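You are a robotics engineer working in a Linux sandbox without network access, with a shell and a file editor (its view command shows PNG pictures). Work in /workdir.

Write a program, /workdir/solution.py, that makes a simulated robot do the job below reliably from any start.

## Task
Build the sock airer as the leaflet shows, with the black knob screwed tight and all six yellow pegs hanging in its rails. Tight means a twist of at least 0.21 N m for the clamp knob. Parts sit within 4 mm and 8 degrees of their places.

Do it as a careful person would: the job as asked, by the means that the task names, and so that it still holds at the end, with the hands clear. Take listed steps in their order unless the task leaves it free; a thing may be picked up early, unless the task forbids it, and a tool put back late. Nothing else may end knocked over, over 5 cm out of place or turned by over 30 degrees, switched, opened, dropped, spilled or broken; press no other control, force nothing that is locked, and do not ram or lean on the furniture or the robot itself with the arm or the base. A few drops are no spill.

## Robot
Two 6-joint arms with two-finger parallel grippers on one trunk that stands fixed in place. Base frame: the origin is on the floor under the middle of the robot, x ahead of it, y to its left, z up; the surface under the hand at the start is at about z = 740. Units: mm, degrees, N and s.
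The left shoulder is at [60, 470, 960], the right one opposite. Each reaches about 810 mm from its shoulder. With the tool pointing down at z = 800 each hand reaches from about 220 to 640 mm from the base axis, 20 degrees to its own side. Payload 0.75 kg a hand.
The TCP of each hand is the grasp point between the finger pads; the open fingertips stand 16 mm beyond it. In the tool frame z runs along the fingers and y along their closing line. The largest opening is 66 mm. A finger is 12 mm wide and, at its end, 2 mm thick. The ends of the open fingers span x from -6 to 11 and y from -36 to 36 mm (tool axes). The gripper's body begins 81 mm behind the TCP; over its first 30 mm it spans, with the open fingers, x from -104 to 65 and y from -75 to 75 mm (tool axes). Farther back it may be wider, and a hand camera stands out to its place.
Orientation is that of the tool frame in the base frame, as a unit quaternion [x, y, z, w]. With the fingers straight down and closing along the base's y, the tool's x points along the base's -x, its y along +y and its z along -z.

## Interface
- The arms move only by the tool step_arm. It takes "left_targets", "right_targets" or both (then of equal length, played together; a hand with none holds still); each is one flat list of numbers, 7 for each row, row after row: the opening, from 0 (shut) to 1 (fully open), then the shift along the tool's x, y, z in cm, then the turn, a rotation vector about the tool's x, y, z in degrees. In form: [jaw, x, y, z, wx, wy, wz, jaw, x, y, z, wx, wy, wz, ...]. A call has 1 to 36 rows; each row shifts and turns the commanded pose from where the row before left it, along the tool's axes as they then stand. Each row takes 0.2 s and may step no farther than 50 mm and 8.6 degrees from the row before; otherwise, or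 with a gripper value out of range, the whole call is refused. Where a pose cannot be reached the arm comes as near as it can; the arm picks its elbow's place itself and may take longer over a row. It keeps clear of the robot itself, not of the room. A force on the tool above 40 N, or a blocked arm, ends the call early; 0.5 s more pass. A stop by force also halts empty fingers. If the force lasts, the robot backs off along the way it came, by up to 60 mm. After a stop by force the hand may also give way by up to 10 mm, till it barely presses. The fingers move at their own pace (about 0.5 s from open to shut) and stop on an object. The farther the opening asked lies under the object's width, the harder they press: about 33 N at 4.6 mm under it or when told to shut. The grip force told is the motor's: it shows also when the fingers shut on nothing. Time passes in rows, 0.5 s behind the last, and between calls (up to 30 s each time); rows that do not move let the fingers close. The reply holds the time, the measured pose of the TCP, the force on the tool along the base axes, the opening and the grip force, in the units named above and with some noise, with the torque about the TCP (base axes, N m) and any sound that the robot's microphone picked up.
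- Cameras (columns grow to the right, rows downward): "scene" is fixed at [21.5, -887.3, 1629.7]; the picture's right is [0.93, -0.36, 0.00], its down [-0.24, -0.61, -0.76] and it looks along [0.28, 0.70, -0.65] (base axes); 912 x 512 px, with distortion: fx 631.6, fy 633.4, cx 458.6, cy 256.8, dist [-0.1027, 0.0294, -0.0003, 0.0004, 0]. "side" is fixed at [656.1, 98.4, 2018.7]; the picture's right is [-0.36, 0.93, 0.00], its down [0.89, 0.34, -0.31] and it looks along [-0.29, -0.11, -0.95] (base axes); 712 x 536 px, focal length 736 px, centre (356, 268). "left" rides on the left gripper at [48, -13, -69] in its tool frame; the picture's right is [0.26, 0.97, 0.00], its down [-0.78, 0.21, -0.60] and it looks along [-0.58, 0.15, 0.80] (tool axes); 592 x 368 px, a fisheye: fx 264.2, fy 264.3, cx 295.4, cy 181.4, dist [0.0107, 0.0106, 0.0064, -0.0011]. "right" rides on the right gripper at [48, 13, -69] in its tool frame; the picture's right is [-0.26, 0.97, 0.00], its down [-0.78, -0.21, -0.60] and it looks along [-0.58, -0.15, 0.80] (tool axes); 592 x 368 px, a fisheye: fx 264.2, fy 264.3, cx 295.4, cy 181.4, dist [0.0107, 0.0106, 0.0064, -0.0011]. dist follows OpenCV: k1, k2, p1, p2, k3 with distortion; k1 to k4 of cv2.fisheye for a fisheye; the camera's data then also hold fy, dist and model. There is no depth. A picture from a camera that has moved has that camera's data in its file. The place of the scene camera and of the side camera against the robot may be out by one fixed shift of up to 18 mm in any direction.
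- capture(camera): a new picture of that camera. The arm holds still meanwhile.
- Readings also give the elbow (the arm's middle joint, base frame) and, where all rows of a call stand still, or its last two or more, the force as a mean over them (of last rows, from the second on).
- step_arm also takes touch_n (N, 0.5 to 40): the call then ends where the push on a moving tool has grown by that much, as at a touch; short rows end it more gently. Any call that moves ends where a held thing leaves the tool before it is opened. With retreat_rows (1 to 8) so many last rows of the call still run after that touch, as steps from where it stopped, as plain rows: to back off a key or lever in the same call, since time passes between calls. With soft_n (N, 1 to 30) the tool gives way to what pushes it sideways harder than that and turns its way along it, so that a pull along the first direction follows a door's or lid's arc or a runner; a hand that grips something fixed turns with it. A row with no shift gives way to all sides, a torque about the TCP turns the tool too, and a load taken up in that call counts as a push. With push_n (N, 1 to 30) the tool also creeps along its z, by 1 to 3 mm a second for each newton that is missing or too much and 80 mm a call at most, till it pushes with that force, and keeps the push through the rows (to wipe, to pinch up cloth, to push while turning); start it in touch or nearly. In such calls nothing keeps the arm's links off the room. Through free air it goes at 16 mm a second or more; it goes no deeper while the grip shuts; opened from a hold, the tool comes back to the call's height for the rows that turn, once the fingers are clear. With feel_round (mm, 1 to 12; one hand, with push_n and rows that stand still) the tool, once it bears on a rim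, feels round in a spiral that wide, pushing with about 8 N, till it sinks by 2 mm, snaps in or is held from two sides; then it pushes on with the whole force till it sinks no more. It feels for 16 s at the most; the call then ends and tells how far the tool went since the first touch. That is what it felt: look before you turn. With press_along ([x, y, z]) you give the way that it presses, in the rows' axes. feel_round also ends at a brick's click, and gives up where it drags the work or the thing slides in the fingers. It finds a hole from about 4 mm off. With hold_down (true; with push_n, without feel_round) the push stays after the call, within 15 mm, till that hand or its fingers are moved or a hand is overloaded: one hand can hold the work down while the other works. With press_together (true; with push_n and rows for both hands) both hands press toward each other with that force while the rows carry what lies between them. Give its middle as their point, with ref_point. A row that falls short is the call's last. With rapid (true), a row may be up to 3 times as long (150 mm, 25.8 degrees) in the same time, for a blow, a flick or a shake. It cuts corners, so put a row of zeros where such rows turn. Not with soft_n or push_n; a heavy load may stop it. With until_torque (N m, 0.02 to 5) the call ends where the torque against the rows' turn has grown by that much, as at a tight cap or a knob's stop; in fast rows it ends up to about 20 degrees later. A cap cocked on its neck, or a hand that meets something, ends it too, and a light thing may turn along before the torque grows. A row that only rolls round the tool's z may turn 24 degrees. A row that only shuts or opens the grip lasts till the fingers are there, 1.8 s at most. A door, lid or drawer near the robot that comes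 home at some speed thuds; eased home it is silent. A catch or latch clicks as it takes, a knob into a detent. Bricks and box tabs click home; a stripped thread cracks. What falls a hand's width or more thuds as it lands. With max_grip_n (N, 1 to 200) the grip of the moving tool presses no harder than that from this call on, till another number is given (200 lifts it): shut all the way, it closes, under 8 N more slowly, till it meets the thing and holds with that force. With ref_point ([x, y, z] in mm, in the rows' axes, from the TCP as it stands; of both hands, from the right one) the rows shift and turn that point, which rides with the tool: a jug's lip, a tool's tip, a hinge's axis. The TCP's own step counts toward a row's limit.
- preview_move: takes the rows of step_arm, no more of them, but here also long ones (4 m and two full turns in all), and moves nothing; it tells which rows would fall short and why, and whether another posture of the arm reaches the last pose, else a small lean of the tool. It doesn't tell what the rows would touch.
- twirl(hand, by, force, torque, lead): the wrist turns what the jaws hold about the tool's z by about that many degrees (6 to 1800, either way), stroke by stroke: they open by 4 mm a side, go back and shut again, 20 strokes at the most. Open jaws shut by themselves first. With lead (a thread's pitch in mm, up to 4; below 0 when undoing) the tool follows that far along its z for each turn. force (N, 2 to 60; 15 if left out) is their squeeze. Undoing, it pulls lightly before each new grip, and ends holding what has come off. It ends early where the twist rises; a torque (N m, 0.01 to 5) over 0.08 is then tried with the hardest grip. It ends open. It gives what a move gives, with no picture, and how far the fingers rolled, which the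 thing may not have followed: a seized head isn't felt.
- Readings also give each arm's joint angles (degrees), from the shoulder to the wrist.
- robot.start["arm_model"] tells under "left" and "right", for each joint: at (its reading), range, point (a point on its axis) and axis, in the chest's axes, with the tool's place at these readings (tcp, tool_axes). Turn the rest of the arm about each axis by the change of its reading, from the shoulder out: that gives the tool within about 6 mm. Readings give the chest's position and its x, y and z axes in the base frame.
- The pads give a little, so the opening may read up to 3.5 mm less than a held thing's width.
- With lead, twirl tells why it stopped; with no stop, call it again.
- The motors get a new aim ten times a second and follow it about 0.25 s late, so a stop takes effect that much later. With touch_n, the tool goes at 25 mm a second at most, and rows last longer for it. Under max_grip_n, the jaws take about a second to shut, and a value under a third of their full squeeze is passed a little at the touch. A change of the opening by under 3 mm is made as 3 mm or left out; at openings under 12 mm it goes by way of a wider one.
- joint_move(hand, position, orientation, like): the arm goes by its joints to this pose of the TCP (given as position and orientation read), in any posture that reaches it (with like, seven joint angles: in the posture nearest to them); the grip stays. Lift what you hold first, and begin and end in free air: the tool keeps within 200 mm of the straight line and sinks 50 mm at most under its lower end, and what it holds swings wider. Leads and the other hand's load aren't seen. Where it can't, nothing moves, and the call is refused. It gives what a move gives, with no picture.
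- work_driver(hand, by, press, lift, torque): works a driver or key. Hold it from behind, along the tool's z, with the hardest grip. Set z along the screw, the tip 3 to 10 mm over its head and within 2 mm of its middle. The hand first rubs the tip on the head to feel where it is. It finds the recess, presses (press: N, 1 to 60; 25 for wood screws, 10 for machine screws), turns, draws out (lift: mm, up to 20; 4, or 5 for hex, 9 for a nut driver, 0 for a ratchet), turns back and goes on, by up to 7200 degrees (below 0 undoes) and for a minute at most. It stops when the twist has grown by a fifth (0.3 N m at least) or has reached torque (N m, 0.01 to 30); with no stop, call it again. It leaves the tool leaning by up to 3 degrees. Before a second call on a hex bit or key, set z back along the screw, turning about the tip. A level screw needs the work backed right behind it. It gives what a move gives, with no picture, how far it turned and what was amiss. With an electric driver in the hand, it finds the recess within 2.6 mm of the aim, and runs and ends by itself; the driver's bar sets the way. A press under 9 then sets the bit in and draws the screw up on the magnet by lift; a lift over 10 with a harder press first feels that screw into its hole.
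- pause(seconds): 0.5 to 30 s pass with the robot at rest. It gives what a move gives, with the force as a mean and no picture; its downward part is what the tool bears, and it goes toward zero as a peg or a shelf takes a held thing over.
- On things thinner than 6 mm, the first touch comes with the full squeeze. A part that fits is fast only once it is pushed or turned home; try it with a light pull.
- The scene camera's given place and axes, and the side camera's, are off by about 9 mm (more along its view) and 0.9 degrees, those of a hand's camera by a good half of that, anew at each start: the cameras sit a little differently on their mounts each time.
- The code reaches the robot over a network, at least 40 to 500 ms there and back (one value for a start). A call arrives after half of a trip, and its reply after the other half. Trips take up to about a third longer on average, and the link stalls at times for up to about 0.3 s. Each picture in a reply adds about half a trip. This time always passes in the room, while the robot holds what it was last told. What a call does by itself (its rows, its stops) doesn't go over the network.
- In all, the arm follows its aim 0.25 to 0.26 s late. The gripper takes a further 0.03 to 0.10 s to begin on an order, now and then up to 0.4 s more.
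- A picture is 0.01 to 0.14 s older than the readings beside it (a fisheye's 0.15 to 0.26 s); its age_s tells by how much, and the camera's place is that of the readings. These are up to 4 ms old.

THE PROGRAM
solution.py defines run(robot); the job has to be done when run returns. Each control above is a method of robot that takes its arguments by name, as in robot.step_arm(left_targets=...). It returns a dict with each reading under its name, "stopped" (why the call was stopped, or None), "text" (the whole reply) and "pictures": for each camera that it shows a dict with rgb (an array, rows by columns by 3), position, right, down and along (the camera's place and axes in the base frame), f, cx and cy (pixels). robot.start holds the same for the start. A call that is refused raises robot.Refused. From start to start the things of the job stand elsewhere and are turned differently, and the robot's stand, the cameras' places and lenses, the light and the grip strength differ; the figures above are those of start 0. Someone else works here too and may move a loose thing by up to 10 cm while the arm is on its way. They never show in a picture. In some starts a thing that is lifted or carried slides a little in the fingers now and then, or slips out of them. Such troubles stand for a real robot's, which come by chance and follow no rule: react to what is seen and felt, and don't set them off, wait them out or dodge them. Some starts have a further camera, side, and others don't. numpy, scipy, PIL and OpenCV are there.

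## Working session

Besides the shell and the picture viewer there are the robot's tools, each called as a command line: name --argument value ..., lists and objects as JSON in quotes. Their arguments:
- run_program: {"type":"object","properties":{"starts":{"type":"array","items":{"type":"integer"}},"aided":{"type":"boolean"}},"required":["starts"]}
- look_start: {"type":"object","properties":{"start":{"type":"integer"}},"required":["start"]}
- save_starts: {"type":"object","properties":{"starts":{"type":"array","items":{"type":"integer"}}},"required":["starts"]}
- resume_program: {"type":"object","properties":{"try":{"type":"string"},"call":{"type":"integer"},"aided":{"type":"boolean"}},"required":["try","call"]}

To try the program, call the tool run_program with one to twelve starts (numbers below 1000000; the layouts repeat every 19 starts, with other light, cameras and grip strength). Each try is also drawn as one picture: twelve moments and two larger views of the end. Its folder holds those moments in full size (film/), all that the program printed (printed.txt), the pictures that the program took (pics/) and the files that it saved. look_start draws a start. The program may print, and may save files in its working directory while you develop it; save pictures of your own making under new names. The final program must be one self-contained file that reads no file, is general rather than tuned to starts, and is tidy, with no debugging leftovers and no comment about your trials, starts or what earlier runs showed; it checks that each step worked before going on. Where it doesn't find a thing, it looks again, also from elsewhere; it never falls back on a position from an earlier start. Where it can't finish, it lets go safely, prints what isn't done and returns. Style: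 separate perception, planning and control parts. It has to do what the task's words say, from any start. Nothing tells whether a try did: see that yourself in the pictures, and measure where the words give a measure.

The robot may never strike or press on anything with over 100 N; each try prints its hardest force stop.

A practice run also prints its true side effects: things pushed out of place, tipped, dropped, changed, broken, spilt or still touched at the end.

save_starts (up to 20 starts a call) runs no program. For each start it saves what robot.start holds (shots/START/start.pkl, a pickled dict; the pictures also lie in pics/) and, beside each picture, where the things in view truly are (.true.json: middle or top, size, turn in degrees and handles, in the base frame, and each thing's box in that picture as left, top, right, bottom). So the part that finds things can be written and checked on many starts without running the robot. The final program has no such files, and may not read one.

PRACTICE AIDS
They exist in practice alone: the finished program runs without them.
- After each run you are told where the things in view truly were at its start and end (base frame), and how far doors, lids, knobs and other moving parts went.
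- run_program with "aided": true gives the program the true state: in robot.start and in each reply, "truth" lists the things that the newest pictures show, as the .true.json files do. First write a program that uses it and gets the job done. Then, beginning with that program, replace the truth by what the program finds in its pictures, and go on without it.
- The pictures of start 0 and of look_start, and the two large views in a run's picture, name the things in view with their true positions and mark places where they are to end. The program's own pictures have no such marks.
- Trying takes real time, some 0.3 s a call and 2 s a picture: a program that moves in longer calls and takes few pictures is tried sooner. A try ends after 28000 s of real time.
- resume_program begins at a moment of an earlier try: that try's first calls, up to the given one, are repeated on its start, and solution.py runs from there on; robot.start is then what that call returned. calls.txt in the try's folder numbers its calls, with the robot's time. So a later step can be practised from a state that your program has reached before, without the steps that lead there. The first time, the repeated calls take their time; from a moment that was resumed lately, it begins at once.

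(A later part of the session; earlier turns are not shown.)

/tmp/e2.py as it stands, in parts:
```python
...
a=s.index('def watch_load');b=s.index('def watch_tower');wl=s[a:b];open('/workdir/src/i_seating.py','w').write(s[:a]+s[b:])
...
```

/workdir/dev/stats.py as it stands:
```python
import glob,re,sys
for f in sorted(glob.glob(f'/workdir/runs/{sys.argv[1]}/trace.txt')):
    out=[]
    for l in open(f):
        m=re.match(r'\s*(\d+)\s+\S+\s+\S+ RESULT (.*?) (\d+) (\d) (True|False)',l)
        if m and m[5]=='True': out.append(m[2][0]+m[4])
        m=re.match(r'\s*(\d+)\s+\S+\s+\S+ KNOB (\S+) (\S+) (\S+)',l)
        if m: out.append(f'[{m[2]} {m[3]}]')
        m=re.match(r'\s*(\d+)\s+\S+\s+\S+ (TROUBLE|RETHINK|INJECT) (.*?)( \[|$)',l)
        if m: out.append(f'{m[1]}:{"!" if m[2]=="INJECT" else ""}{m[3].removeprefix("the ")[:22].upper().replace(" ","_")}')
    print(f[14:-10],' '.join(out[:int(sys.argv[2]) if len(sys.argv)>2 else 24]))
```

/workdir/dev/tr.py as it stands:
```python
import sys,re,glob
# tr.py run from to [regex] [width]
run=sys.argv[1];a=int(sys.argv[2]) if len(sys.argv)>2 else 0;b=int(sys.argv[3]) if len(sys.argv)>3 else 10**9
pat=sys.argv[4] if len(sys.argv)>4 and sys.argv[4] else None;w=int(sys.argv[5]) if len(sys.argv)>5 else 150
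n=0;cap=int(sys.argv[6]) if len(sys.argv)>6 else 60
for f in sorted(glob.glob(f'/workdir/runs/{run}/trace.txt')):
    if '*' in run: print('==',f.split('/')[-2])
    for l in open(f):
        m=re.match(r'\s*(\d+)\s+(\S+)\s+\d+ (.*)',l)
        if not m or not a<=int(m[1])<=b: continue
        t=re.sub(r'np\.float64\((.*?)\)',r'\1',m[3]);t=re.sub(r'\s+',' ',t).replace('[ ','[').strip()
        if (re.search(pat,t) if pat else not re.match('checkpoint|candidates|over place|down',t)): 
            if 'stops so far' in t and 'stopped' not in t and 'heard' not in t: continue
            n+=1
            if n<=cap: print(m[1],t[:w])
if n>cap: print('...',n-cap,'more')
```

run_program --starts '[29,30,49,50,51,53,54,55,56]'

```text
start 29: the program ran to its end; ended at 1280 s after 567 calls; force stops 0; side effects: none; picture: runs/037_start29/film.png
truly, at the start (base frame, mm): airer base middle [508.0, -53.0, 765.0], turned -171.0 degrees; airer post middle [555.0, -277.0, 847.0], turned -88.0 degrees; square hub middle [542.0, -373.0, 746.0], turned -123.0 degrees; white rail middle [534.0, 197.0, 749.0], turned 166.0 degrees; red rail middle [474.0, 96.0, 749.0], turned -3.0 degrees; sock peg middle [506.0, -184.0, 773.0], turned 21.0 degrees; sock peg middle [482.0, -184.0, 748.0], turned 149.0 degrees; sock peg middle [360.0, -386.0, 773.0], turned 10.0 degrees; sock peg middle [409.0, -363.0, 773.0], turned 26.0 degrees; sock peg middle [616.0, -199.0, 773.0], turned 110.0 degrees; sock peg middle [623.0, -335.0, 773.0], turned 51.0 degrees; round clamp disc middle [353.0, -19.0, 745.0], turned -178.0 degrees; clamp knob middle [375.0, -113.0, 751.0], turned 148.0 degrees; peg block middle [405.0, -245.0, 758.0], turned -90.0 degrees; post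 block middle [555.0, -277.0, 760.0], turned -88.0 degrees; roller cover middle [460.0, -465.0, 793.0], turned 90.0 degrees
truly, at the end (base frame, mm): airer base middle [368.0, -84.0, 765.0], turned 163.0 degrees; airer post middle [368.0, -84.0, 857.0], turned -17.0 degrees; square hub middle [368.0, -83.0, 912.0], turned 162.0 degrees; white rail middle [368.0, -83.0, 927.0], turned -19.0 degrees; red rail middle [368.0, -84.0, 927.0], turned 71.0 degrees; sock peg middle [395.0, -3.0, 919.0], turned 71.0 degrees; sock peg middle [340.0, -164.0, 919.0], turned 71.0 degrees; sock peg middle [309.0, -63.0, 919.0], turned 161.0 degrees; sock peg middle [262.0, -47.0, 919.0], turned 161.0 degrees; sock peg middle [426.0, -103.0, 919.0], turned -19.0 degrees; sock peg middle [474.0, -120.0, 919.0], turned -17.0 degrees; round clamp disc middle [368.0, -84.0, 941.0], turned -159.0 degrees; clamp knob middle [368.0, -84.0, 957.0], turned -111.0 degrees; roller cover middle [460.0, -465.0, 793.0], turned 90.0 degrees; spool middle [430.0, -560.0, 781.0], turned 90.0 degrees; roller handle middle [540.0, -550.0, 831.0], turned -90.0 degrees
truly, parts that move: door lever turns from 0 (shut) to 40 (open) degrees: -0 at the start, -0 to -0 on the way, -0 at the end
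The airer is built.
cpu 93 MB 298 calls 567 t 1280.0

start 30: the program ran to its end; ended at 3000 s after 1134 calls; force stops 0; side effects: none; picture: runs/037_start30/film.png
truly, at the start (base frame, mm): airer base middle [450.0, 112.0, 765.0], turned -96.0 degrees; airer post middle [499.0, -129.0, 847.0], turned -96.0 degrees; square hub middle [504.0, -27.0, 746.0], turned -4.0 degrees; white rail middle [417.0, 310.0, 749.0], turned -15.0 degrees; red rail middle [436.0, 226.0, 749.0], turned 2.0 degrees; sock peg middle [488.0, -208.0, 773.0], turned -53.0 degrees; sock peg middle [428.0, -23.0, 773.0], turned 51.0 degrees; sock peg middle [585.0, -255.0, 773.0], turned -114.0 degrees; sock peg middle [294.0, 20.0, 773.0], turned 150.0 degrees; sock peg middle [583.0, -162.0, 773.0], turned 101.0 degrees; sock peg middle [279.0, -134.0, 773.0], turned 111.0 degrees; round clamp disc middle [309.0, 84.0, 745.0], turned 90.0 degrees; clamp knob middle [476.0, -262.0, 751.0], turned -50.0 degrees; peg block middle [355.0, -95.0, 758.0], turned -90.0 degrees; roller cover middle [410.0, -315.0, 793.0], turned 90.0 degrees; post block middle [499.0, -129.0, 760.0], turned -96.0 degrees
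truly, at the end (base frame, mm): airer base middle [315.0, 72.0, 765.0], turned -132.0 degrees; airer post middle [314.0, 72.0, 857.0], turned -42.0 degrees; square hub middle [314.0, 72.0, 912.0], turned -46.0 degrees; white rail middle [314.0, 72.0, 927.0], turned 44.0 degrees; red rail middle [314.0, 72.0, 927.0], turned 134.0 degrees; sock peg middle [234.0, -6.0, 919.0], turned 44.0 degrees; sock peg middle [358.0, 115.0, 919.0], turned 44.0 degrees; sock peg middle [270.0, 29.0, 919.0], turned -136.0 degrees; sock peg middle [394.0, 150.0, 919.0], turned 44.0 degrees; sock peg middle [373.0, 10.0, 919.0], turned 134.0 degrees; sock peg middle [256.0, 133.0, 919.0], turned -46.0 degrees; round clamp disc middle [314.0, 72.0, 941.0], turned -99.0 degrees; clamp knob middle [314.0, 72.0, 957.0], turned 95.0 degrees; spool middle [380.0, -410.0, 781.0], turned 90.0 degrees; end cap middle [330.0, -500.0, 748.0], turned 90.0 degrees; roller handle middle [490.0, -400.0, 831.0], turned -90.0 degrees
truly, parts that move: light switch rocker turns from -7 (shut) to 7 (open) degrees: 7 at the start, 7 to 7 on the way, 7 at the end
Trouble: the post does not go in
Trouble: the red rail is not in its seat
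Trouble: the disc is stuck above its seat
Trouble: the red rail is not to be seen
Trouble: the red rail is not to be seen
Trouble: the red rail is not to be seen
Trouble: the red rail is not to be seen
Trouble: the red rail is not to be seen
Trouble: the fingers missed the knob
The airer is built.
cpu 420 MB 328 calls 1134 t 2999.7

start 49: the program ran to its end; ended at 1269 s after 572 calls; force stops 0; side effects: none; picture: runs/037_start49/film.png
truly, at the start (base frame, mm): airer base middle [450.0, 112.0, 765.0], turned -96.0 degrees; airer post middle [499.0, -129.0, 847.0], turned -96.0 degrees; square hub middle [504.0, -27.0, 746.0], turned -4.0 degrees; white rail middle [417.0, 310.0, 749.0], turned -15.0 degrees; red rail middle [436.0, 226.0, 749.0], turned 2.0 degrees; sock peg middle [488.0, -208.0, 773.0], turned -53.0 degrees; sock peg middle [428.0, -23.0, 773.0], turned 51.0 degrees; sock peg middle [585.0, -255.0, 773.0], turned -114.0 degrees; sock peg middle [294.0, 20.0, 773.0], turned 150.0 degrees; sock peg middle [583.0, -162.0, 773.0], turned 101.0 degrees; sock peg middle [279.0, -134.0, 773.0], turned 111.0 degrees; round clamp disc middle [309.0, 84.0, 745.0], turned 90.0 degrees; clamp knob middle [476.0, -262.0, 751.0], turned -50.0 degrees; clothes brush middle [335.0, -710.0, 795.0], turned -10.0 degrees; sticky roll middle [350.0, -810.0, 780.0], turned 90.0 degrees; sticky roll middle [435.0, -825.0, 780.0], turned 90.0 degrees
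truly, at the end (base frame, mm): airer base middle [320.0, 61.0, 765.0], turned -122.0 degrees; airer post middle [321.0, 61.0, 857.0], turned -122.0 degrees; square hub middle [321.0, 61.0, 912.0], turned -34.0 degrees; white rail middle [320.0, 61.0, 927.0], turned 53.0 degrees; red rail middle [320.0, 61.0, 927.0], turned -36.0 degrees; sock peg middle [253.0, -29.0, 919.0], turned 53.0 degrees; sock peg middle [387.0, 150.0, 919.0], turned -127.0 degrees; sock peg middle [283.0, 11.0, 919.0], turned -127.0 degrees; sock peg middle [251.0, 111.0, 919.0], turned 144.0 degrees; sock peg middle [389.0, 11.0, 919.0], turned 144.0 degrees; sock peg middle [357.0, 110.0, 919.0], turned -127.0 degrees; round clamp disc middle [320.0, 61.0, 941.0], turned -36.0 degrees; clamp knob middle [321.0, 61.0, 957.0], turned 79.0 degrees; spool middle [380.0, -410.0, 781.0], turned 90.0 degrees; end cap middle [330.0, -500.0, 748.0], turned 90.0 degrees; roller handle middle [490.0, -400.0, 831.0], turned -90.0 degrees
truly, parts that move: light switch rocker turns from -7 (shut) to 7 (open) degrees: 7 at the start, 7 to 7 on the way, 7 at the end
Trouble: the red rail has slipped out of the fingers
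The airer is built.
cpu 119 MB 297 calls 572 t 1269.4

start 50: the program ran to its end; ended at 1159 s after 543 calls; force stops 0; side effects: none; picture: runs/037_start50/film.png
truly, at the start (base frame, mm): airer base middle [475.0, 20.0, 765.0], turned 3.0 degrees; airer post middle [464.0, -225.0, 847.0], turned -86.0 degrees; square hub middle [495.0, -95.0, 746.0], turned -86.0 degrees; white rail middle [412.0, 237.0, 749.0], turned 7.0 degrees; red rail middle [440.0, 180.0, 749.0], turned 1.0 degrees; sock peg middle [357.0, 54.0, 773.0], turned -136.0 degrees; sock peg middle [436.0, -87.0, 773.0], turned -159.0 degrees; sock peg middle [665.0, -257.0, 773.0], turned -78.0 degrees; sock peg middle [517.0, 124.0, 773.0], turned -113.0 degrees; sock peg middle [477.0, -332.0, 773.0], turned -155.0 degrees; sock peg middle [555.0, -85.0, 773.0], turned -173.0 degrees; round clamp disc middle [368.0, 333.0, 745.0], turned -145.0 degrees; clamp knob middle [303.0, 96.0, 751.0], turned -79.0 degrees; peg block middle [355.0, -145.0, 758.0], turned -90.0 degrees; post block middle [464.0, -225.0, 760.0], turned -86.0 degrees; roller cover middle [410.0, -365.0, 793.0], turned 90.0 degrees
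truly, at the end (base frame, mm): airer base middle [322.0, 42.0, 765.0], turned -32.0 degrees; airer post middle [322.0, 42.0, 857.0], turned -122.0 degrees; square hub middle [322.0, 41.0, 912.0], turned 56.0 degrees; white rail middle [322.0, 41.0, 927.0], turned 56.0 degrees; red rail middle [322.0, 42.0, 927.0], turned 146.0 degrees; sock peg middle [384.0, 134.0, 919.0], turned -124.0 degrees; sock peg middle [260.0, -51.0, 919.0], turned -124.0 degrees; sock peg middle [393.0, -6.0, 919.0], turned -33.0 degrees; sock peg middle [252.0, 89.0, 919.0], turned -34.0 degrees; sock peg middle [357.0, 93.0, 919.0], turned 56.0 degrees; sock peg middle [287.0, -10.0, 919.0], turned -125.0 degrees; round clamp disc middle [322.0, 41.0, 941.0], turned -59.0 degrees; clamp knob middle [322.0, 42.0, 957.0], turned -11.0 degrees; spool middle [380.0, -460.0, 781.0], turned 90.0 degrees; roller cover middle [410.0, -365.0, 793.0], turned 90.0 degrees; roller handle middle [490.0, -450.0, 831.0], turned -90.0 degrees
truly, parts that move: light switch rocker turns from -7 (shut) to 7 (open) degrees: 7 at the start, 7 to 7 on the way, 7 at the end
The airer is built.
cpu 89 MB 295 calls 543 t 1158.8

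start 51: the program ran to its end; ended at 4678 s after 2518 calls; force stops 0; side effects: none; picture: runs/037_start51/film.png
truly, at the start (base frame, mm): airer base middle [471.0, -1.0, 765.0], turned -6.0 degrees; airer post middle [509.0, -287.0, 847.0], turned -86.0 degrees; square hub middle [491.0, -147.0, 746.0], turned 7.0 degrees; white rail middle [469.0, 274.0, 749.0], turned 171.0 degrees; red rail middle [448.0, 123.0, 749.0], turned -11.0 degrees; sock peg middle [281.0, -178.0, 773.0], turned 112.0 degrees; sock peg middle [348.0, 188.0, 773.0], turned -114.0 degrees; sock peg middle [548.0, -208.0, 773.0], turned -164.0 degrees; sock peg middle [474.0, -218.0, 773.0], turned 175.0 degrees; sock peg middle [424.0, -230.0, 773.0], turned 59.0 degrees; sock peg middle [590.0, -284.0, 773.0], turned 51.0 degrees; round clamp disc middle [326.0, 14.0, 745.0], turned -136.0 degrees; clamp knob middle [321.0, -53.0, 751.0], turned -93.0 degrees; peg block middle [338.0, -178.0, 758.0], turned -88.0 degrees; post block middle [509.0, -287.0, 760.0], turned -86.0 degrees; roller cover middle [410.0, -415.0, 793.0], turned 90.0 degrees
truly, at the end (base frame, mm): airer base middle [328.0, 40.0, 765.0], turned -30.0 degrees; airer post middle [328.0, 40.0, 857.0], turned -121.0 degrees; square hub middle [328.0, 40.0, 912.0], turned -31.0 degrees; white rail middle [328.0, 41.0, 927.0], turned -121.0 degrees; red rail middle [328.0, 41.0, 927.0], turned 149.0 degrees; sock peg middle [305.0, 242.0, 773.0], turned -5.0 degrees; sock peg middle [393.0, 214.0, 773.0], turned -153.0 degrees; sock peg middle [445.0, -192.0, 773.0], turned -96.0 degrees; sock peg middle [382.0, 286.0, 773.0], turned -125.0 degrees; sock peg middle [459.0,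 292.0, 773.0], turned 55.0 degrees; sock peg middle [590.0, -284.0, 773.0], turned 51.0 degrees; round clamp disc middle [328.0, 40.0, 941.0], turned -85.0 degrees; clamp knob middle [321.0, -53.0, 751.0], turned -93.0 degrees; spool middle [380.0, -510.0, 781.0], turned 90.0 degrees; roller cover middle [410.0, -415.0, 793.0], turned 90.0 degrees; roller handle middle [490.0, -500.0, 831.0], turned -90.0 degrees
truly, parts that move: light switch rocker turns from -7 (shut) to 7 (open) degrees: 7 at the start, 7 to 7 on the way, 7 at the end
Not done: knob, tightening, peg, peg, peg, peg, peg, peg
cpu 802 MB 285 calls 2518 t 4677.6

start 53: the program ran to its end; ended at 1228 s after 539 calls; force stops 0; side effects: none; picture: runs/037_start53/film.png
truly, at the start (base frame, mm): airer base middle [496.0, -45.0, 765.0], turned -90.0 degrees; airer post middle [618.0, -320.0, 847.0], turned -79.0 degrees; square hub middle [520.0, -220.0, 746.0], turned 145.0 degrees; white rail middle [490.0, 150.0, 749.0], turned 1.0 degrees; red rail middle [539.0, 245.0, 749.0], turned 5.0 degrees; sock peg middle [377.0, -372.0, 773.0], turned 144.0 degrees; sock peg middle [372.0, -128.0, 773.0], turned 130.0 degrees; sock peg middle [603.0, -117.0, 773.0], turned 48.0 degrees; sock peg middle [562.0, -155.0, 773.0], turned 93.0 degrees; sock peg middle [495.0, -345.0, 773.0], turned -149.0 degrees; sock peg middle [453.0, -387.0, 773.0], turned -121.0 degrees; round clamp disc middle [573.0, 83.0, 745.0], turned -114.0 degrees; clamp knob middle [358.0, -33.0, 751.0], turned -61.0 degrees; peg block middle [405.0, -245.0, 758.0], turned -90.0 degrees; roller cover middle [460.0, -465.0, 793.0], turned 90.0 degrees
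truly, at the end (base frame, mm): airer base middle [378.0, -92.0, 765.0], turned -109.0 degrees; airer post middle [377.0, -92.0, 857.0], turned -109.0 degrees; square hub middle [378.0, -92.0, 912.0], turned 160.0 degrees; white rail middle [378.0, -92.0, 927.0], turned 160.0 degrees; red rail middle [378.0, -92.0, 927.0], turned 70.0 degrees; sock peg middle [319.0, -71.0, 919.0], turned -20.0 degrees; sock peg middle [435.0, -113.0, 919.0], turned -20.0 degrees; sock peg middle [483.0, -131.0, 919.0], turned -20.0 degrees; sock peg middle [407.0, -12.0, 919.0], turned 70.0 degrees; sock peg middle [349.0, -172.0, 919.0], turned -110.0 degrees; sock peg middle [273.0, -53.0, 919.0], turned -20.0 degrees; round clamp disc middle [377.0, -92.0, 941.0], turned -178.0 degrees; clamp knob middle [377.0, -92.0, 957.0], turned -99.0 degrees; roller cover middle [460.0, -465.0, 793.0], turned 90.0 degrees; spool middle [430.0, -560.0, 781.0], turned 90.0 degrees; roller handle middle [540.0, -550.0, 831.0], turned -90.0 degrees
The airer is built.
cpu 93 MB 297 calls 539 t 1227.4

start 54: the program ran to its end; ended at 1494 s after 582 calls; force stops 0; side effects: lr spool tipped; lr spool was pushed out of place; picture: runs/037_start54/film.png
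truly, at the start (base frame, mm): airer base middle [440.0, 13.0, 765.0], turned -92.0 degrees; airer post middle [494.0, -265.0, 847.0], turned -95.0 degrees; square hub middle [457.0, -147.0, 746.0], turned -5.0 degrees; white rail middle [418.0, 239.0, 749.0], turned -32.0 degrees; red rail middle [409.0, 117.0, 749.0], turned 0.0 degrees; sock peg middle [422.0, -303.0, 773.0], turned -86.0 degrees; sock peg middle [299.0, -193.0, 773.0], turned 67.0 degrees; sock peg middle [581.0, -287.0, 773.0], turned 75.0 degrees; sock peg middle [428.0, -260.0, 773.0], turned -72.0 degrees; sock peg middle [368.0, -340.0, 773.0], turned -174.0 degrees; sock peg middle [287.0, -62.0, 773.0], turned -105.0 degrees; round clamp disc middle [316.0, -1.0, 745.0], turned -67.0 degrees; clamp knob middle [550.0, 8.0, 751.0], turned -23.0 degrees; peg block middle [355.0, -195.0, 758.0], turned -90.0 degrees; post block middle [494.0, -265.0, 760.0], turned -95.0 degrees; roller cover middle [410.0, -415.0, 793.0], turned 90.0 degrees
truly, at the end (base frame, mm): airer base middle [323.0, -58.0, 765.0], turned -106.0 degrees; airer post middle [323.0, -58.0, 857.0], turned 164.0 degrees; square hub middle [323.0, -57.0, 912.0], turned 73.0 degrees; white rail middle [323.0, -58.0, 927.0], turned 163.0 degrees; red rail middle [323.0, -58.0, 927.0], turned -106.0 degrees; sock peg middle [422.0, -303.0, 773.0], turned -86.0 degrees; sock peg middle [606.0, -347.0, 773.0], turned -114.0 degrees; sock peg middle [581.0, -287.0, 773.0], turned 75.0 degrees; sock peg middle [428.0, -260.0, 773.0], turned -72.0 degrees; sock peg middle [368.0, -340.0, 773.0], turned -174.0 degrees; sock peg middle [589.0, -400.0, 773.0], turned -58.0 degrees; round clamp disc middle [323.0, -57.0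, 941.0], turned 176.0 degrees; clamp knob middle [364.0, -138.0, 792.0], turned 29.0 degrees; roller cover middle [411.0, -413.0, 793.0], turned 91.0 degrees; roller handle middle [490.0, -500.0, 831.0], turned -90.0 degrees; spool middle [416.0, -506.0, 755.0], turned 136.0 degrees
truly, parts that move: light switch rocker turns from -7 (shut) to 7 (open) degrees: 7 at the start, 7 to 7 on the way, 7 at the end; door lever turns from 0 (shut) to 40 (open) degrees: -0 at the start, -0 to -0 on the way, -0 at the end
Trouble: the post is not in its seat
Trouble: the knob is not in its seat
Trouble: the knob is not where it was
Trouble: no way to take the knob
Trouble: no way to take the knob
Trouble: no way to take the knob
Trouble: no way to take the knob
Trouble: no way to take the knob
Trouble: no way to take the knob
Not done: knob, tightening, peg, peg, peg, peg, peg, peg
cpu 213 MB 296 calls 582 t 1493.9

start 55: the program ran to its end; ended at 2272 s after 838 calls; force stops 0; side effects: lr spool tipped; lr spool on the floor; lr spool was pushed out of place; lr spool was dropped, not set down; picture: runs/037_start55/film.png
truly, at the start (base frame, mm): airer base middle [472.0, 13.0, 765.0], turned -87.0 degrees; airer post middle [502.0, -246.0, 847.0], turned -93.0 degrees; square hub middle [521.0, -143.0, 746.0], turned 52.0 degrees; white rail middle [413.0, 181.0, 749.0], turned 3.0 degrees; red rail middle [443.0, 115.0, 749.0], turned 0.0 degrees; sock peg middle [389.0, -329.0, 773.0], turned -64.0 degrees; sock peg middle [454.0, -111.0, 773.0], turned 62.0 degrees; sock peg middle [304.0, 94.0, 773.0], turned -53.0 degrees; sock peg middle [327.0, -310.0, 773.0], turned 73.0 degrees; sock peg middle [292.0, -85.0, 773.0],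 turned -116.0 degrees; sock peg middle [472.0, -367.0, 773.0], turned -1.0 degrees; round clamp disc middle [439.0, 277.0, 745.0], turned 80.0 degrees; clamp knob middle [324.0, 1.0, 751.0], turned -27.0 degrees; peg block middle [355.0, -195.0, 758.0], turned -90.0 degrees; post block middle [502.0, -246.0, 760.0], turned -93.0 degrees; roller cover middle [410.0, -415.0, 793.0], turned 90.0 degrees
truly, at the end (base frame, mm): airer base middle [335.0, -34.0, 765.0], turned -105.0 degrees; airer post middle [335.0, -34.0, 857.0], turned -15.0 degrees; square hub middle [335.0, -34.0, 912.0], turned 75.0 degrees; white rail middle [335.0, -34.0, 927.0], turned -14.0 degrees; red rail middle [335.0, -34.0, 927.0], turned -104.0 degrees; sock peg middle [389.0, -329.0, 773.0], turned -64.0 degrees; sock peg middle [549.0, -333.0, 773.0], turned -80.0 degrees; sock peg middle [621.0, -334.0, 773.0], turned -27.0 degrees; sock peg middle [327.0, -310.0, 773.0], turned 73.0 degrees; sock peg middle [555.0, 285.0, 773.0], turned -68.0 degrees; sock peg middle [472.0, -367.0, 773.0], turned -1.0 degrees; round clamp disc middle [335.0, -34.0, 941.0], turned 136.0 degrees; clamp knob middle [385.0, -29.0, 772.0], turned -24.0 degrees; roller cover middle [413.0, -414.0, 793.0], turned 90.0 degrees; roller handle middle [490.0, -500.0, 831.0], turned -90.0 degrees; end cap middle [330.0, -600.0, 748.0], turned 90.0 degrees
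truly, parts that move: door lever turns from 0 (shut) to 40 (open) degrees: -0 at the start, -0 to -0 on the way, -0 at the end; light switch rocker turns from -7 (shut) to 7 (open) degrees: 7 at the start, 7 to 7 on the way, 7 at the end
Trouble: the post is not in its seat
Trouble: the red rail is not in its seat
Trouble: the knob does not go in
Trouble: a pose is out of reach
Trouble: a pose is out of reach
Trouble: a pose is out of reach
Trouble: no way to take the knob
Trouble: the knob is not in its seat
Trouble: the fingers missed the knob
Trouble: the knob is not to be seen
Trouble: no way to take the knob
Trouble: no way to take the knob
Trouble: no way to take the knob
Trouble: no way to take the knob
Trouble: no way to take the knob
Not done: knob, tightening, peg, peg, peg, peg, peg, peg
cpu 344 MB 320 calls 838 t 2271.8

start 56: the program ran to its end; ended at 1371 s after 586 calls; force stops 0; side effects: none; picture: runs/037_start56/film.png
truly, at the start (base frame, mm): airer base middle [474.0, -18.0, 765.0], turned -75.0 degrees; airer post middle [502.0, -286.0, 847.0], turned -118.0 degrees; square hub middle [478.0, -175.0, 746.0], turned 3.0 degrees; white rail middle [459.0, 145.0, 749.0], turned -3.0 degrees; red rail middle [380.0, 237.0, 749.0], turned 25.0 degrees; sock peg middle [291.0, 103.0, 773.0], turned 167.0 degrees; sock peg middle [511.0, -403.0, 773.0], turned 2.0 degrees; sock peg middle [462.0, -408.0, 773.0], turned 179.0 degrees; sock peg middle [423.0, -248.0, 773.0], turned 8.0 degrees; sock peg middle [336.0, -146.0, 773.0], turned -9.0 degrees; sock peg middle [350.0, -380.0, 773.0], turned 83.0 degrees; round clamp disc middle [332.0, 6.0, 745.0], turned -29.0 degrees; clamp knob middle [329.0, -67.0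, 751.0], turned 75.0 degrees; peg block middle [355.0, -245.0, 758.0], turned -90.0 degrees; post block middle [502.0, -286.0, 760.0], turned -118.0 degrees; roller cover middle [410.0, -465.0, 793.0], turned 90.0 degrees
truly, at the end (base frame, mm): airer base middle [314.0, -47.0, 765.0], turned -130.0 degrees; airer post middle [314.0, -47.0, 857.0], turned 50.0 degrees; square hub middle [314.0, -47.0, 912.0], turned 46.0 degrees; white rail middle [314.0, -47.0, 927.0], turned -44.0 degrees; red rail middle [314.0, -47.0, 927.0], turned 46.0 degrees; sock peg middle [234.0, 30.0, 919.0], turned -44.0 degrees; sock peg middle [269.0, -4.0, 919.0], turned 136.0 degrees; sock peg middle [395.0, -124.0, 919.0], turned -45.0 degrees; sock peg middle [256.0, -109.0, 919.0], turned 47.0 degrees; sock peg middle [359.0, -90.0, 919.0], turned 136.0 degrees; sock peg middle [373.0, 15.0, 919.0], turned -134.0 degrees; round clamp disc middle [315.0, -47.0, 941.0], turned 46.0 degrees; clamp knob middle [314.0, -47.0, 957.0], turned -120.0 degrees; roller cover middle [410.0, -465.0, 793.0], turned 90.0 degrees; spool middle [380.0, -560.0, 781.0], turned 90.0 degrees; roller handle middle [490.0, -550.0, 831.0], turned -90.0 degrees
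truly, parts that move: light switch rocker turns from -7 (shut) to 7 (open) degrees: 7 at the start, 7 to 7 on the way, 7 at the end
The airer is built.
cpu 101 MB 295 calls 586 t 1370.5
```

```bash
cd /workdir; python dev/stats.py '037*' 0 | cut -c1-230; for s in 29 30 49 50 53 54 55 56; do echo == $s; awk '/direct knob/{f=1} f&&/upright|RESULT|SEATED|TROUBLE/{print} /SEATED knob/{exit}' runs/037_start$s/trace.txt | cut -c1-120 | head -5; done
```

```text
037_start29 
037_start30 
037_start49 
037_start50 
037_start51 
037_start53 
037_start54 
037_start55 
037_start56 
== 29
 320  720.1   71 upright [-2.    0.1  -4.15  2.2   0.98  0.01] 0.26 
 320  720.1   71 RESULT knob 6 0 True right [51. 21. 78.  1. 71. -8.] 
 324  725.6   72 SEATED knob 7.20 0.62  [v069]
== 30
 817 2276.9  376 upright [ 0.6   6.2  -4.8  13.19 -3.36  0.09] -0.91 
 817 2276.9  376 RESULT knob 6 0 True right [ 63.  35.  59.   5.  65. 158.] 
 821 2282.2  376 SEATED knob 8.01 0.61  [v079]
== 49
 325  728.7   91 upright [ 1.48 -1.84 -6.64  0.39 -0.49  0.91] -0.03 
 325  728.7   91 RESULT knob 6 0 True right [  68.   35.   59.  -12.   66. -158.] 
 329  733.6   91 SEATED knob 4.92 0.51  [v061]
== 50
 276  591.4   66 upright [-2.9   1.57 -4.69  0.22  0.91  0.55] -0.91 
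 276  591.4   66 RESULT knob 6 0 True left [-58.  22.  77.  -3.  71.  -2.] 
 280  596.3   66 SEATED knob 7.68 0.56  [v061]
== 53
 295  671.6   67 upright [-1.55  1.39 -3.78 -2.63  1.36  0.11] 0.66 
 295  671.6   67 RESULT knob 6 0 True right [52. 22. 77. -3. 70. 12.] 
 299  677.0   67 SEATED knob 6.98 0.51  [v063]
== 54
 334  777.7   84 RESULT knob 6 0 False left [-62.  24.  80.  -3.  40.  18.] 
 342  788.7   86 SEATED knob 11.71 0.19  [v063]
== 55
 353  879.1  118 RESULT knob 6 0 False left [-49.  34.  70. -45.  65. -86.] 
 370  904.1  118 RESULT knob 6 1 False left [-49.  33.  70. -44.  65. -86.] 
 385  928.8  119 RESULT knob 6 2 False left [-47.  32.  79. -60.  60. -69.] 
 400  951.6  120 RESULT knob 6 3 False left [-47.  32.  79. -61.  60. -68.] 
 418  980.5  120 RESULT knob 6 4 False left [-45.  39.  68. -60.  73. -82.] 
== 56
 246  600.1   69 upright [ 2.74 -1.58 -5.57  1.12 -1.42  0.67] 1.24 
 246  600.1   69 RESULT knob 6 0 True right [60. 21. 78. -2. 71. -1.] 
 250  606.2   69 SEATED knob 6.87 0.50  [v055]
```

```bash
cd /workdir; python dev/tr.py 037_start54 305 345 "direct|look at|gripped|load|watch|hover|tap|RESULT|SEATED|TROUB|says" 125 50
```

```text
308 watch 1003.74 0.70 [1.57 0.05 0.97] [163.77 165.14 166.03 163.22 -105.84] [v054]
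308 SEATED disc -0.12 0.66 [v055]
308 direct knob 6 [557.99 6.64] 11.11 left
312 look at knob 0.58 [-2.05 -0.59 0.3 0.04 0.01 0. ] [v056]
315 gripped knob 30.70 31 [0.04 0.41 0.76 -0.05 -0.03 -0.34]
318 load knob 0.78 [-0.12 0.06 -1.24 -0.03 2.24 0.05]
318 watch 1017.71 0.79 [0.63 1.03 0.4 ] [163.88 164.83 164.83 163.7 -106.06] [v057]
320 load knob 0.70 [0.3 -0.12 -0.43 0.03 0.2 -0.05]
320 watch 964.52 0.76 [0.16 0.3 0.48] [163.97 164.92 164.92 163.73 -105.9 ] [v058]
320 hover [-2. -0.48 -3.79 0.09 0.95 0.04]
322 load knob 0.73 [-0.07 0.03 0.03 0.01 -0.1 -0.02]
322 watch 965.99 0.75 [0.31 0.56 0.33] [163.93 164.88 164.88 163.64 -105.89] [v059]
322 hover [0.08 -0.73 0.03 -0.03 -0.26 0.17]
323 tap (-1.8, 0) [-2.05 -2.57 1.47] 0.10 0.05 [-0.02 0.51 0.02 -0.01 0.02 -0. ]
324 tap (-1.8, 0) [-1.95 -3.15 1.46] 0.04 3.06 [-0.03 0.59 -0.08 -0.11 0.01 0.1 ]
325 tap (-1.0, 0) [-1.08 -3.03 1.31] -0.08 2.09 [0.06 0.68 -0.2 -0.22 0.01 0.4 ]
326 tap (-0.30000000000000004, 0) [-0.21 -3.1 1.3 ] 0.01 3.15 [0.09 0.78 -0.33 -0.11 -0.01 0.3 ]
327 tap (0.3999999999999999, 0) [1.19 -2.46 1.39] 0.24 4.34 [0.19 0.79 -0.3 0.08 -0.2 0.09]
328 tap (1.0999999999999996, 0) [0.24 -1.93 -1.52] 0.32 2.66 [0.2 1. -0.29 -0.1 0.11 0. ]
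329 tap (1.0999999999999996, 0) [0.23 -2.52 -1.66] 0.43 3.04 [0.19 1.08 -0.39 -0.21 0.11 -0.11]
330 tap (1.7999999999999998, 0) [0.66 -2.68 -1.56] 0.80 3.71 [0.09 1.11 -0.41 0.38 -0.01 -0.9 ]
331 tap (2.5, 0) [0.6 -2.65 -1.63] 0.55 3.34 [0.19 1.14 -0.47 -0.11 0.11 -0.31]
332 tap (3.1999999999999993, 0) [1.48 -2.72 -1.7 ] 0.64 4.04 [0.22 1.19 -0.48 0.01 -0.09 -0.39]
333 tap (3.8999999999999995, 0) [2.53 -2.32 -1.64] 1.03 2.71 [0.31 1.29 -0.66 0.09 0.03 -0.81]
334 tap (4.6, 0) [2.75 -1.92 -1.58] 1.16 2.71 [0.4 1.28 -0.69 -0.11 0.12 -0.8 ]
334 RESULT knob 6 0 False left [-62. 24. 80. -3. 40. 18.]
336 load knob 0.72 [-0.12 -0.04 0.11 0.07 -0.12 -0.12]
336 watch 979.04 0.19 [0.38 -0.25 -0.14] [163.93 164.88 164.88 163.64 -105.89] [v060]
338 load knob 0.68 [0.19 -0.05 -0.22 0.03 0.2 -0.05]
338 watch 941.79 0.74 [0.67 0.19 0.59] [163.76 164.71 164.71 163.32 -105.97] [v061]
340 says step_arm ['heard: thud']
342 watch 1064.94 0.79 [0.52 0.38 0.47] [163.71 164.66 164.66 163.36 -106.11] [v062]
342 SEATED knob 11.71 0.19 [v063]
342 TROUBLE the knob is not in its seat ['step', 'add_part', 'seat', 'insert']
```

```bash
cd /workdir; python dev/tr.py 037_start55 0 9999 "direct|relay for|says|TROUB|RETH|SEATED|site|free|down" 150 64
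```

```text
37 site [474.66 12.66] [336. -48.] 165.00
37 relay for peg 11 [293.85 -86.15] 15.52 left [558. 288.]
48 down [-0.69 1.1 1.65 0.31 0.11 0.17]
52 relay for knob 6 [326.88 0.56] 19.71 left [300. 270.]
64 down [0.78 4.72 3.51 0.67 -0.51 0.29]
80 relay for peg 8 [391.02 -330.34] inf None None
80 relay for peg 7 [455.79 -111.96] 18.97 right [552. -336.]
94 down [0.55 -1.73 1.31 -0.3 -0. -0.04]
98 relay for peg 7 [391.02 -330.34] inf None None
98 relay for peg 8 [305.81 94.4 ] 19.01 right [624. -336.]
111 down [-0.94 -1.34 5.02 -0.31 0.44 -0.11]
115 relay for peg 7 [391.02 -330.34] inf None None
115 direct post 1 [504.87 -247.56] 6.40 right
141 SEATED post -1.25 0.21 [v020]
141 TROUBLE the post is not in its seat ['step', 'add_part', 'seat', 'insert']
177 relay for peg 7 [390.84 -330.29] inf None None
177 relay for knob 6 [310.54 272.41] 22.28 left [351.32 269.25]
177 direct hub 2 [523.35 -143.45] 6.24 right
199 SEATED hub -0.82 0.72 [v028]
199 relay for peg 7 [390.84 -330.29] inf None None
199 relay for knob 6 [310.54 272.41] 22.46 left [332.79 293.99]
199 direct white rail 3 [415.32 180.56] 8.86 left
224 SEATED white rail 1.04 0.69 [v036]
224 relay for peg 7 [390.84 -330.29] inf None None
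224 relay for knob 6 [310.54 272.41] 22.27 left [345.67 280.82]
224 direct red rail 4 [446.11 114.87] 8.69 left
244 SEATED red rail 15.79 0.32 [v043]
244 TROUBLE the red rail is not in its seat ['step', 'add_part', 'seat', 'insert']
280 relay for peg 7 [390.77 -330.14] inf None None
280 relay for knob 6 [310.41 271.95] 22.95 left [338.79 125.99]
280 direct red rail 4 [338.93 -34.63] 5.34 right
303 SEATED red rail -0.18 0.49 [v051]
303 direct disc 5 [440.96 276.5 ] 7.82 left
326 SEATED disc 0.41 0.62 [v059]
326 direct knob 6 [310.41 271.95] 18.65 left
326 relay for knob 6 [310.41 271.95] 22.25 left [357.67 148.82]
451 TROUBLE the knob does not go in ['step', 'add_part', 'seat', 'insert']
452 TROUBLE clearing a pose is out of reach
453 TROUBLE clearing a pose is out of reach
454 TROUBLE clearing a pose is out of reach
457 says step_arm ['heard: thud']
493 direct knob 6 [596.91 -198.56] inf left
493 relay for knob 6 [596.91 -198.56] inf None None
493 free knob ['peg', 'peg', 'peg', 'peg'] [inf inf inf inf]
493 RETHINK there is little room
493 direct knob 6 [596.91 -198.56] inf left
493 relay for knob 6 [596.91 -198.56] inf None None
493 free knob ['peg', 'peg', 'peg', 'peg'] [inf inf inf inf]
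493 RETHINK there is little room
493 direct knob 6 [596.91 -198.56] inf left
493 relay for knob 6 [596.91 -198.56] inf None None
493 free knob ['peg', 'peg', 'peg', 'peg'] [inf inf inf inf]
493 RETHINK there is little room
493 direct knob 6 [596.91 -198.56] inf left
493 relay for knob 6 [596.91 -198.56] inf None None
493 free knob ['peg', 'peg', 'peg', 'peg'] [inf inf inf inf]
493 TROUBLE no way to take the knob ['step', 'add_part', 'free']
528 direct knob 6 [382.12 -511.97] 8.32 right
553 SEATED knob 16.35 0.24 [v085]
553 TROUBLE the knob is not in its seat ['step', 'add_part', 'seat', 'insert']
616 says step_arm ['heard: thud']
616 TROUBLE the fingers missed the knob ['step', 'screw', 'screw_knob', 'fresh_grip']
617 says step_arm ['heard: thud']
674 TROUBLE the knob is not to be seen ['step']
... 20 more
```

```bash
cd /workdir; python dev/tr.py 037_start51 0 420 "direct|relay for|says|TROUB|RETH|site|free|slid" 130 40; grep stock runs/037_start51/trace.txt | head -1 | cut -c1-700
```

```text
37 site [465.71 -7.19] [324. 48.] 60.00
37 relay for disc 5 [320.37 9.85] 13.52 left [480. 186.]
54 slide 5.68 right
64 slid None [-9.66 -5.53 2.18 -0.18 1.93 -0.8 ] [9.7 11.5 -10. ]
68 relay for knob 6 [316.34 -57.96] inf None None
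68 relay for peg 12 [273.97 -182.67] 15.52 left [300. 240.]
87 relay for knob 6 [316.34 -57.96] inf None None
87 relay for peg 11 [466.38 -224.88] 21.27 right [480. 36.]
107 relay for knob 6 [316.34 -57.96] inf None None
107 relay for peg 9 [581.31 -291.85] 23.45 right [354. -324.]
107 direct post 1 [500.78 -294.21] 8.46 right
131 relay for knob 6 [316.34 -57.96] inf None None
131 relay for peg 9 [581.31 -291.85] 19.26 right [294. 192.]
131 direct hub 2 [484.48 -153.03] 7.98 right
153 relay for knob 6 [316.34 -57.96] inf None None
153 relay for peg 11 [343.59 184.04] 15.63 left [390. 210.]
169 relay for knob 6 [316.34 -57.96] inf None None
169 relay for peg 9 [581.31 -291.85] 23.97 right [486. -54.]
169 direct white rail 3 [465.66 268.57] 6.07 left
191 relay for knob 6 [316.34 -57.96] inf None None
191 relay for peg 9 [581.31 -291.85] 21.80 right [522. 12.]
191 direct red rail 4 [443.51 117.31] 13.99 left
191 relay for red rail 4 [443.51 117.31] 17.99 left [438. 282.]
215 direct disc 5 [479.48 185.43] 5.79 left
238 direct knob 6 [316.34 -57.96] inf left
238 relay for knob 6 [316.34 -57.96] inf None None
238 free knob ['peg', 'peg', 'peg', 'peg'] [inf inf inf inf]
238 RETHINK there is little room
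238 direct knob 6 [316.34 -57.96] inf left
238 relay for knob 6 [316.34 -57.96] inf None None
238 free knob ['peg', 'peg', 'peg', 'peg'] [inf inf inf inf]
238 RETHINK there is little room
238 direct knob 6 [316.34 -57.96] inf left
238 relay for knob 6 [316.34 -57.96] inf None None
238 free knob ['peg', 'peg', 'peg', 'peg'] [inf inf inf inf]
238 RETHINK there is little room
238 direct knob 6 [316.34 -57.96] inf left
238 relay for knob 6 [316.34 -57.96] inf None None
238 free knob ['peg', 'peg', 'peg', 'peg'] [2.85 2.85 2.85 2.85]
238 relay for peg 11 [482.22 37.04] 18.98 left [378. 282.]
... 44 more
  37   95.9   36 stock [] [] [('base', [466.0, -7.0, 766.0], 83, 1.0), ('hub', [484.0, -153.0, 746.0], 7, 1.0), ('disc', [320.0, 10.0, 745.0], 7, 1.0), ('red rail', [444.0, 117.0, 749.0], 168, 1.0), ('white rail', [466.0, 269.0, 749.0], 170, 1.0), ('post', [501.0, -294.0, 847.0], 3, 1.0), ('peg', [581.0, -292.0, 772.0], 50, 1.0), ('peg', [541.0, -215.0, 772.0], -165, 1.0), ('peg', [344.0, 184.0, 772.0], 65, 1.0), ('peg', [466.0, -225.0, 772.0], 174, 1.0), ('peg', [417.0, -235.0, 772.0], -121, 1.0), ('knob', [316.0, -58.0, 755.0], -95, 0.0), ('peg', [274.0, -183.0, 772.0], -70, 1.0)] 
```

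```bash
cd /workdir; python dev/tr.py 037_start30 0 9999 "direct|says|TROUB|RETH|SEATED|RESULT (post|red|disc)|in seat [345]" 110 60
```

```text
136 direct post 1 [501.94 -126.68] 11.78 right
163 RESULT post 1 0 False right [70. 38. 62. -13. 64. 9.]
176 RESULT post 1 1 False right [65. 45. 48. -4. 75. 3.]
195 RESULT post 1 2 False right [66. 45. 49. -5. 74. 5.]
212 RESULT post 1 3 False right [66. 45. 48. -5. 74. 5.]
214 TROUBLE the post does not go in ['step', 'add_part', 'seat', 'insert']
262 direct post 1 [341.22 -240.43] 11.42 right
285 RESULT post 1 0 False right [66. 41. 56. -5. 68. 3.]
302 RESULT post 1 1 True right [66. 41. 59. -5. 64. 4.]
307 SEATED post -0.08 0.49 [v042]
307 direct hub 2 [505.64 -24.23] 10.48 right
327 SEATED hub 0.72 0.63 [v049]
327 direct white rail 3 [415.82 313.83] 5.92 left
349 SEATED white rail 1.24 0.80 [v056]
349 direct red rail 4 [435.46 230.02] 5.34 left
370 RESULT red rail 4 0 True left [-62. 20. 83. 3. 76. -34.]
375 SEATED red rail -0.45 0.17 [v064]
375 TROUBLE the red rail is not in its seat ['step', 'add_part', 'seat', 'insert']
411 in seat 4 0.85 0.25 0.74
411 in seat 4 11.11 0.28 0.85
411 in seat 3 0.10 0.61 0.87
411 in seat 3 0.10 0.61 0.87
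427 in seat 4 3.88 0.19 0.87
427 in seat 4 7.71 0.20 0.87
427 direct disc 5 [548.33 403.42] 5.34 left
445 RESULT disc 5 0 True left [-58. 23. 77. -1. 74. 17.]
450 SEATED disc 8.47 0.66 [v072]
450 TROUBLE the disc is stuck above its seat ['step', 'add_part', 'seat', 'insert']
486 in seat 5 -0.70 0.27 0.72
486 in seat 5 8.88 0.68 0.88
486 in seat 4 0.74 0.29 0.66
486 in seat 4 0.74 0.29 0.66
486 in seat 3 0.05 0.61 0.88
486 in seat 3 0.05 0.61 0.88
502 in seat 4 0.01 0.15 0.69
502 in seat 4 6.70 0.15 0.69
502 in seat 3 0.12 0.62 0.88
502 in seat 3 0.12 0.62 0.88
502 TROUBLE the red rail is not to be seen ['step']
538 in seat 4 0.22 0.19 0.56
538 in seat 4 24.78 0.19 0.43
538 in seat 3 0.05 0.61 0.90
538 in seat 3 0.05 0.61 0.90
563 in seat 4 -0.21 0.16 0.68
563 in seat 4 -0.21 0.16 0.68
563 in seat 3 0.11 0.62 0.90
563 in seat 3 0.11 0.62 0.90
563 TROUBLE the red rail is not to be seen ['step']
599 in seat 4 0.99 0.21 0.59
599 in seat 4 0.99 0.21 0.59
599 in seat 3 0.05 0.59 0.90
599 in seat 3 0.05 0.59 0.90
623 in seat 4 -0.51 0.16 0.68
623 in seat 4 -0.51 0.16 0.68
623 in seat 3 0.10 0.61 0.89
623 in seat 3 0.10 0.61 0.89
623 TROUBLE the red rail is not to be seen ['step']
659 in seat 4 0.56 0.19 0.57
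659 in seat 4 24.85 0.20 0.42
659 in seat 3 0.01 0.61 0.90
... 35 more
```

```bash
cd /workdir; python dev/tr.py 037_start30 355 376 "look at|gripped|load|watch|hover|sunk|lowered" 130 22; python dev/tr.py 037_start30 700 830 "direct|says|TROUB|RETH|SEATED|gripped" 110 14; python - <<'EOF'
import cv2,numpy as np
ims=[cv2.imread(f'/workdir/runs/{r}/v{n:03d}.jpg') for r,n in (('037_start30',64),('037_start30',72),('037_start55',20),('037_start55',43))]
ims=[cv2.resize(i[:560,250:1000],None,fx=.85,fy=.85,interpolation=cv2.INTER_AREA) for i in ims]
cv2.imwrite('/workdir/view/a.png',np.vstack([np.hstack(ims[:2]),np.hstack(ims[2:])]))
EOF
```

```text
357 gripped red rail 24.00 25 [0.1 0.28 0.76 -0.1 -0.01 0.15]
361 load red rail 0.77 [-0.49 -0.08 -1.7 0.45 0.35 0.27]
361 watch 444.56 0.60 [-0.85 -0.24 -0.34] [60.17 60.24 59.8 60.24] [v058]
363 load red rail 0.78 [0.01 -0.07 -0.1 0.53 0.02 -0.03]
363 watch 370.81 0.63 [-0.5 -0.03 0.08] [60.37 60.42 59.98 60.45] [v059]
363 hover [0.8 -0.42 0.43 0.76 -0.24 -0.33]
365 load red rail 0.81 [-0. -0.05 -0.07 0.41 0.06 -0.04]
365 watch 383.00 0.71 [-0.7 -0.05 0.01] [60.44 60.49 60.05 60.54] [v060]
365 hover [-0.46 -0.82 -0.44 0.74 -0.15 -0.11]
366 hover [-0.27 -0.32 -0.68 0.02 0.23 -0.13]
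368 load red rail 0.79 [-0. -0.02 0.11 0.4 -0.02 -0. ]
368 watch 268.00 0.61 [-0.28 -0.54 -0.37] [60.17 60.23 59.79 60.21] [v061]
368 sunk [1.31 2.84 -6.79 -0.14 0.23 0.01] [1.6 -1.5 3.3]
370 load red rail 0.77 [0. -0.05 -0.1 0.26 0.01 -0.02]
370 watch 199.00 0.72 [-0.07 -0.23 0.68] [59.71 59.77 59.33 59.64] [v062]
370 sunk [2.05 4.67 -12.37 -0.01 0.33 0.48] [1.7 -1.9 4.8]
371 lowered [-0.36 2.51 4.41 0.31 0.25 -0.15] [1.6 -5.3 13.4]
375 watch 640.00 0.67 [0.25 -0.05 0.97] [58.85 58.91 58.56 58.46] [v063]
741 TROUBLE the red rail is not to be seen ['step']
793 direct knob 6 [478.8 -260.68] 13.54 right
802 gripped knob 30.80 31 [0.44 -0.17 0.66 0.06 0.1 -0.08]
821 SEATED knob 8.01 0.61 [v079]
```

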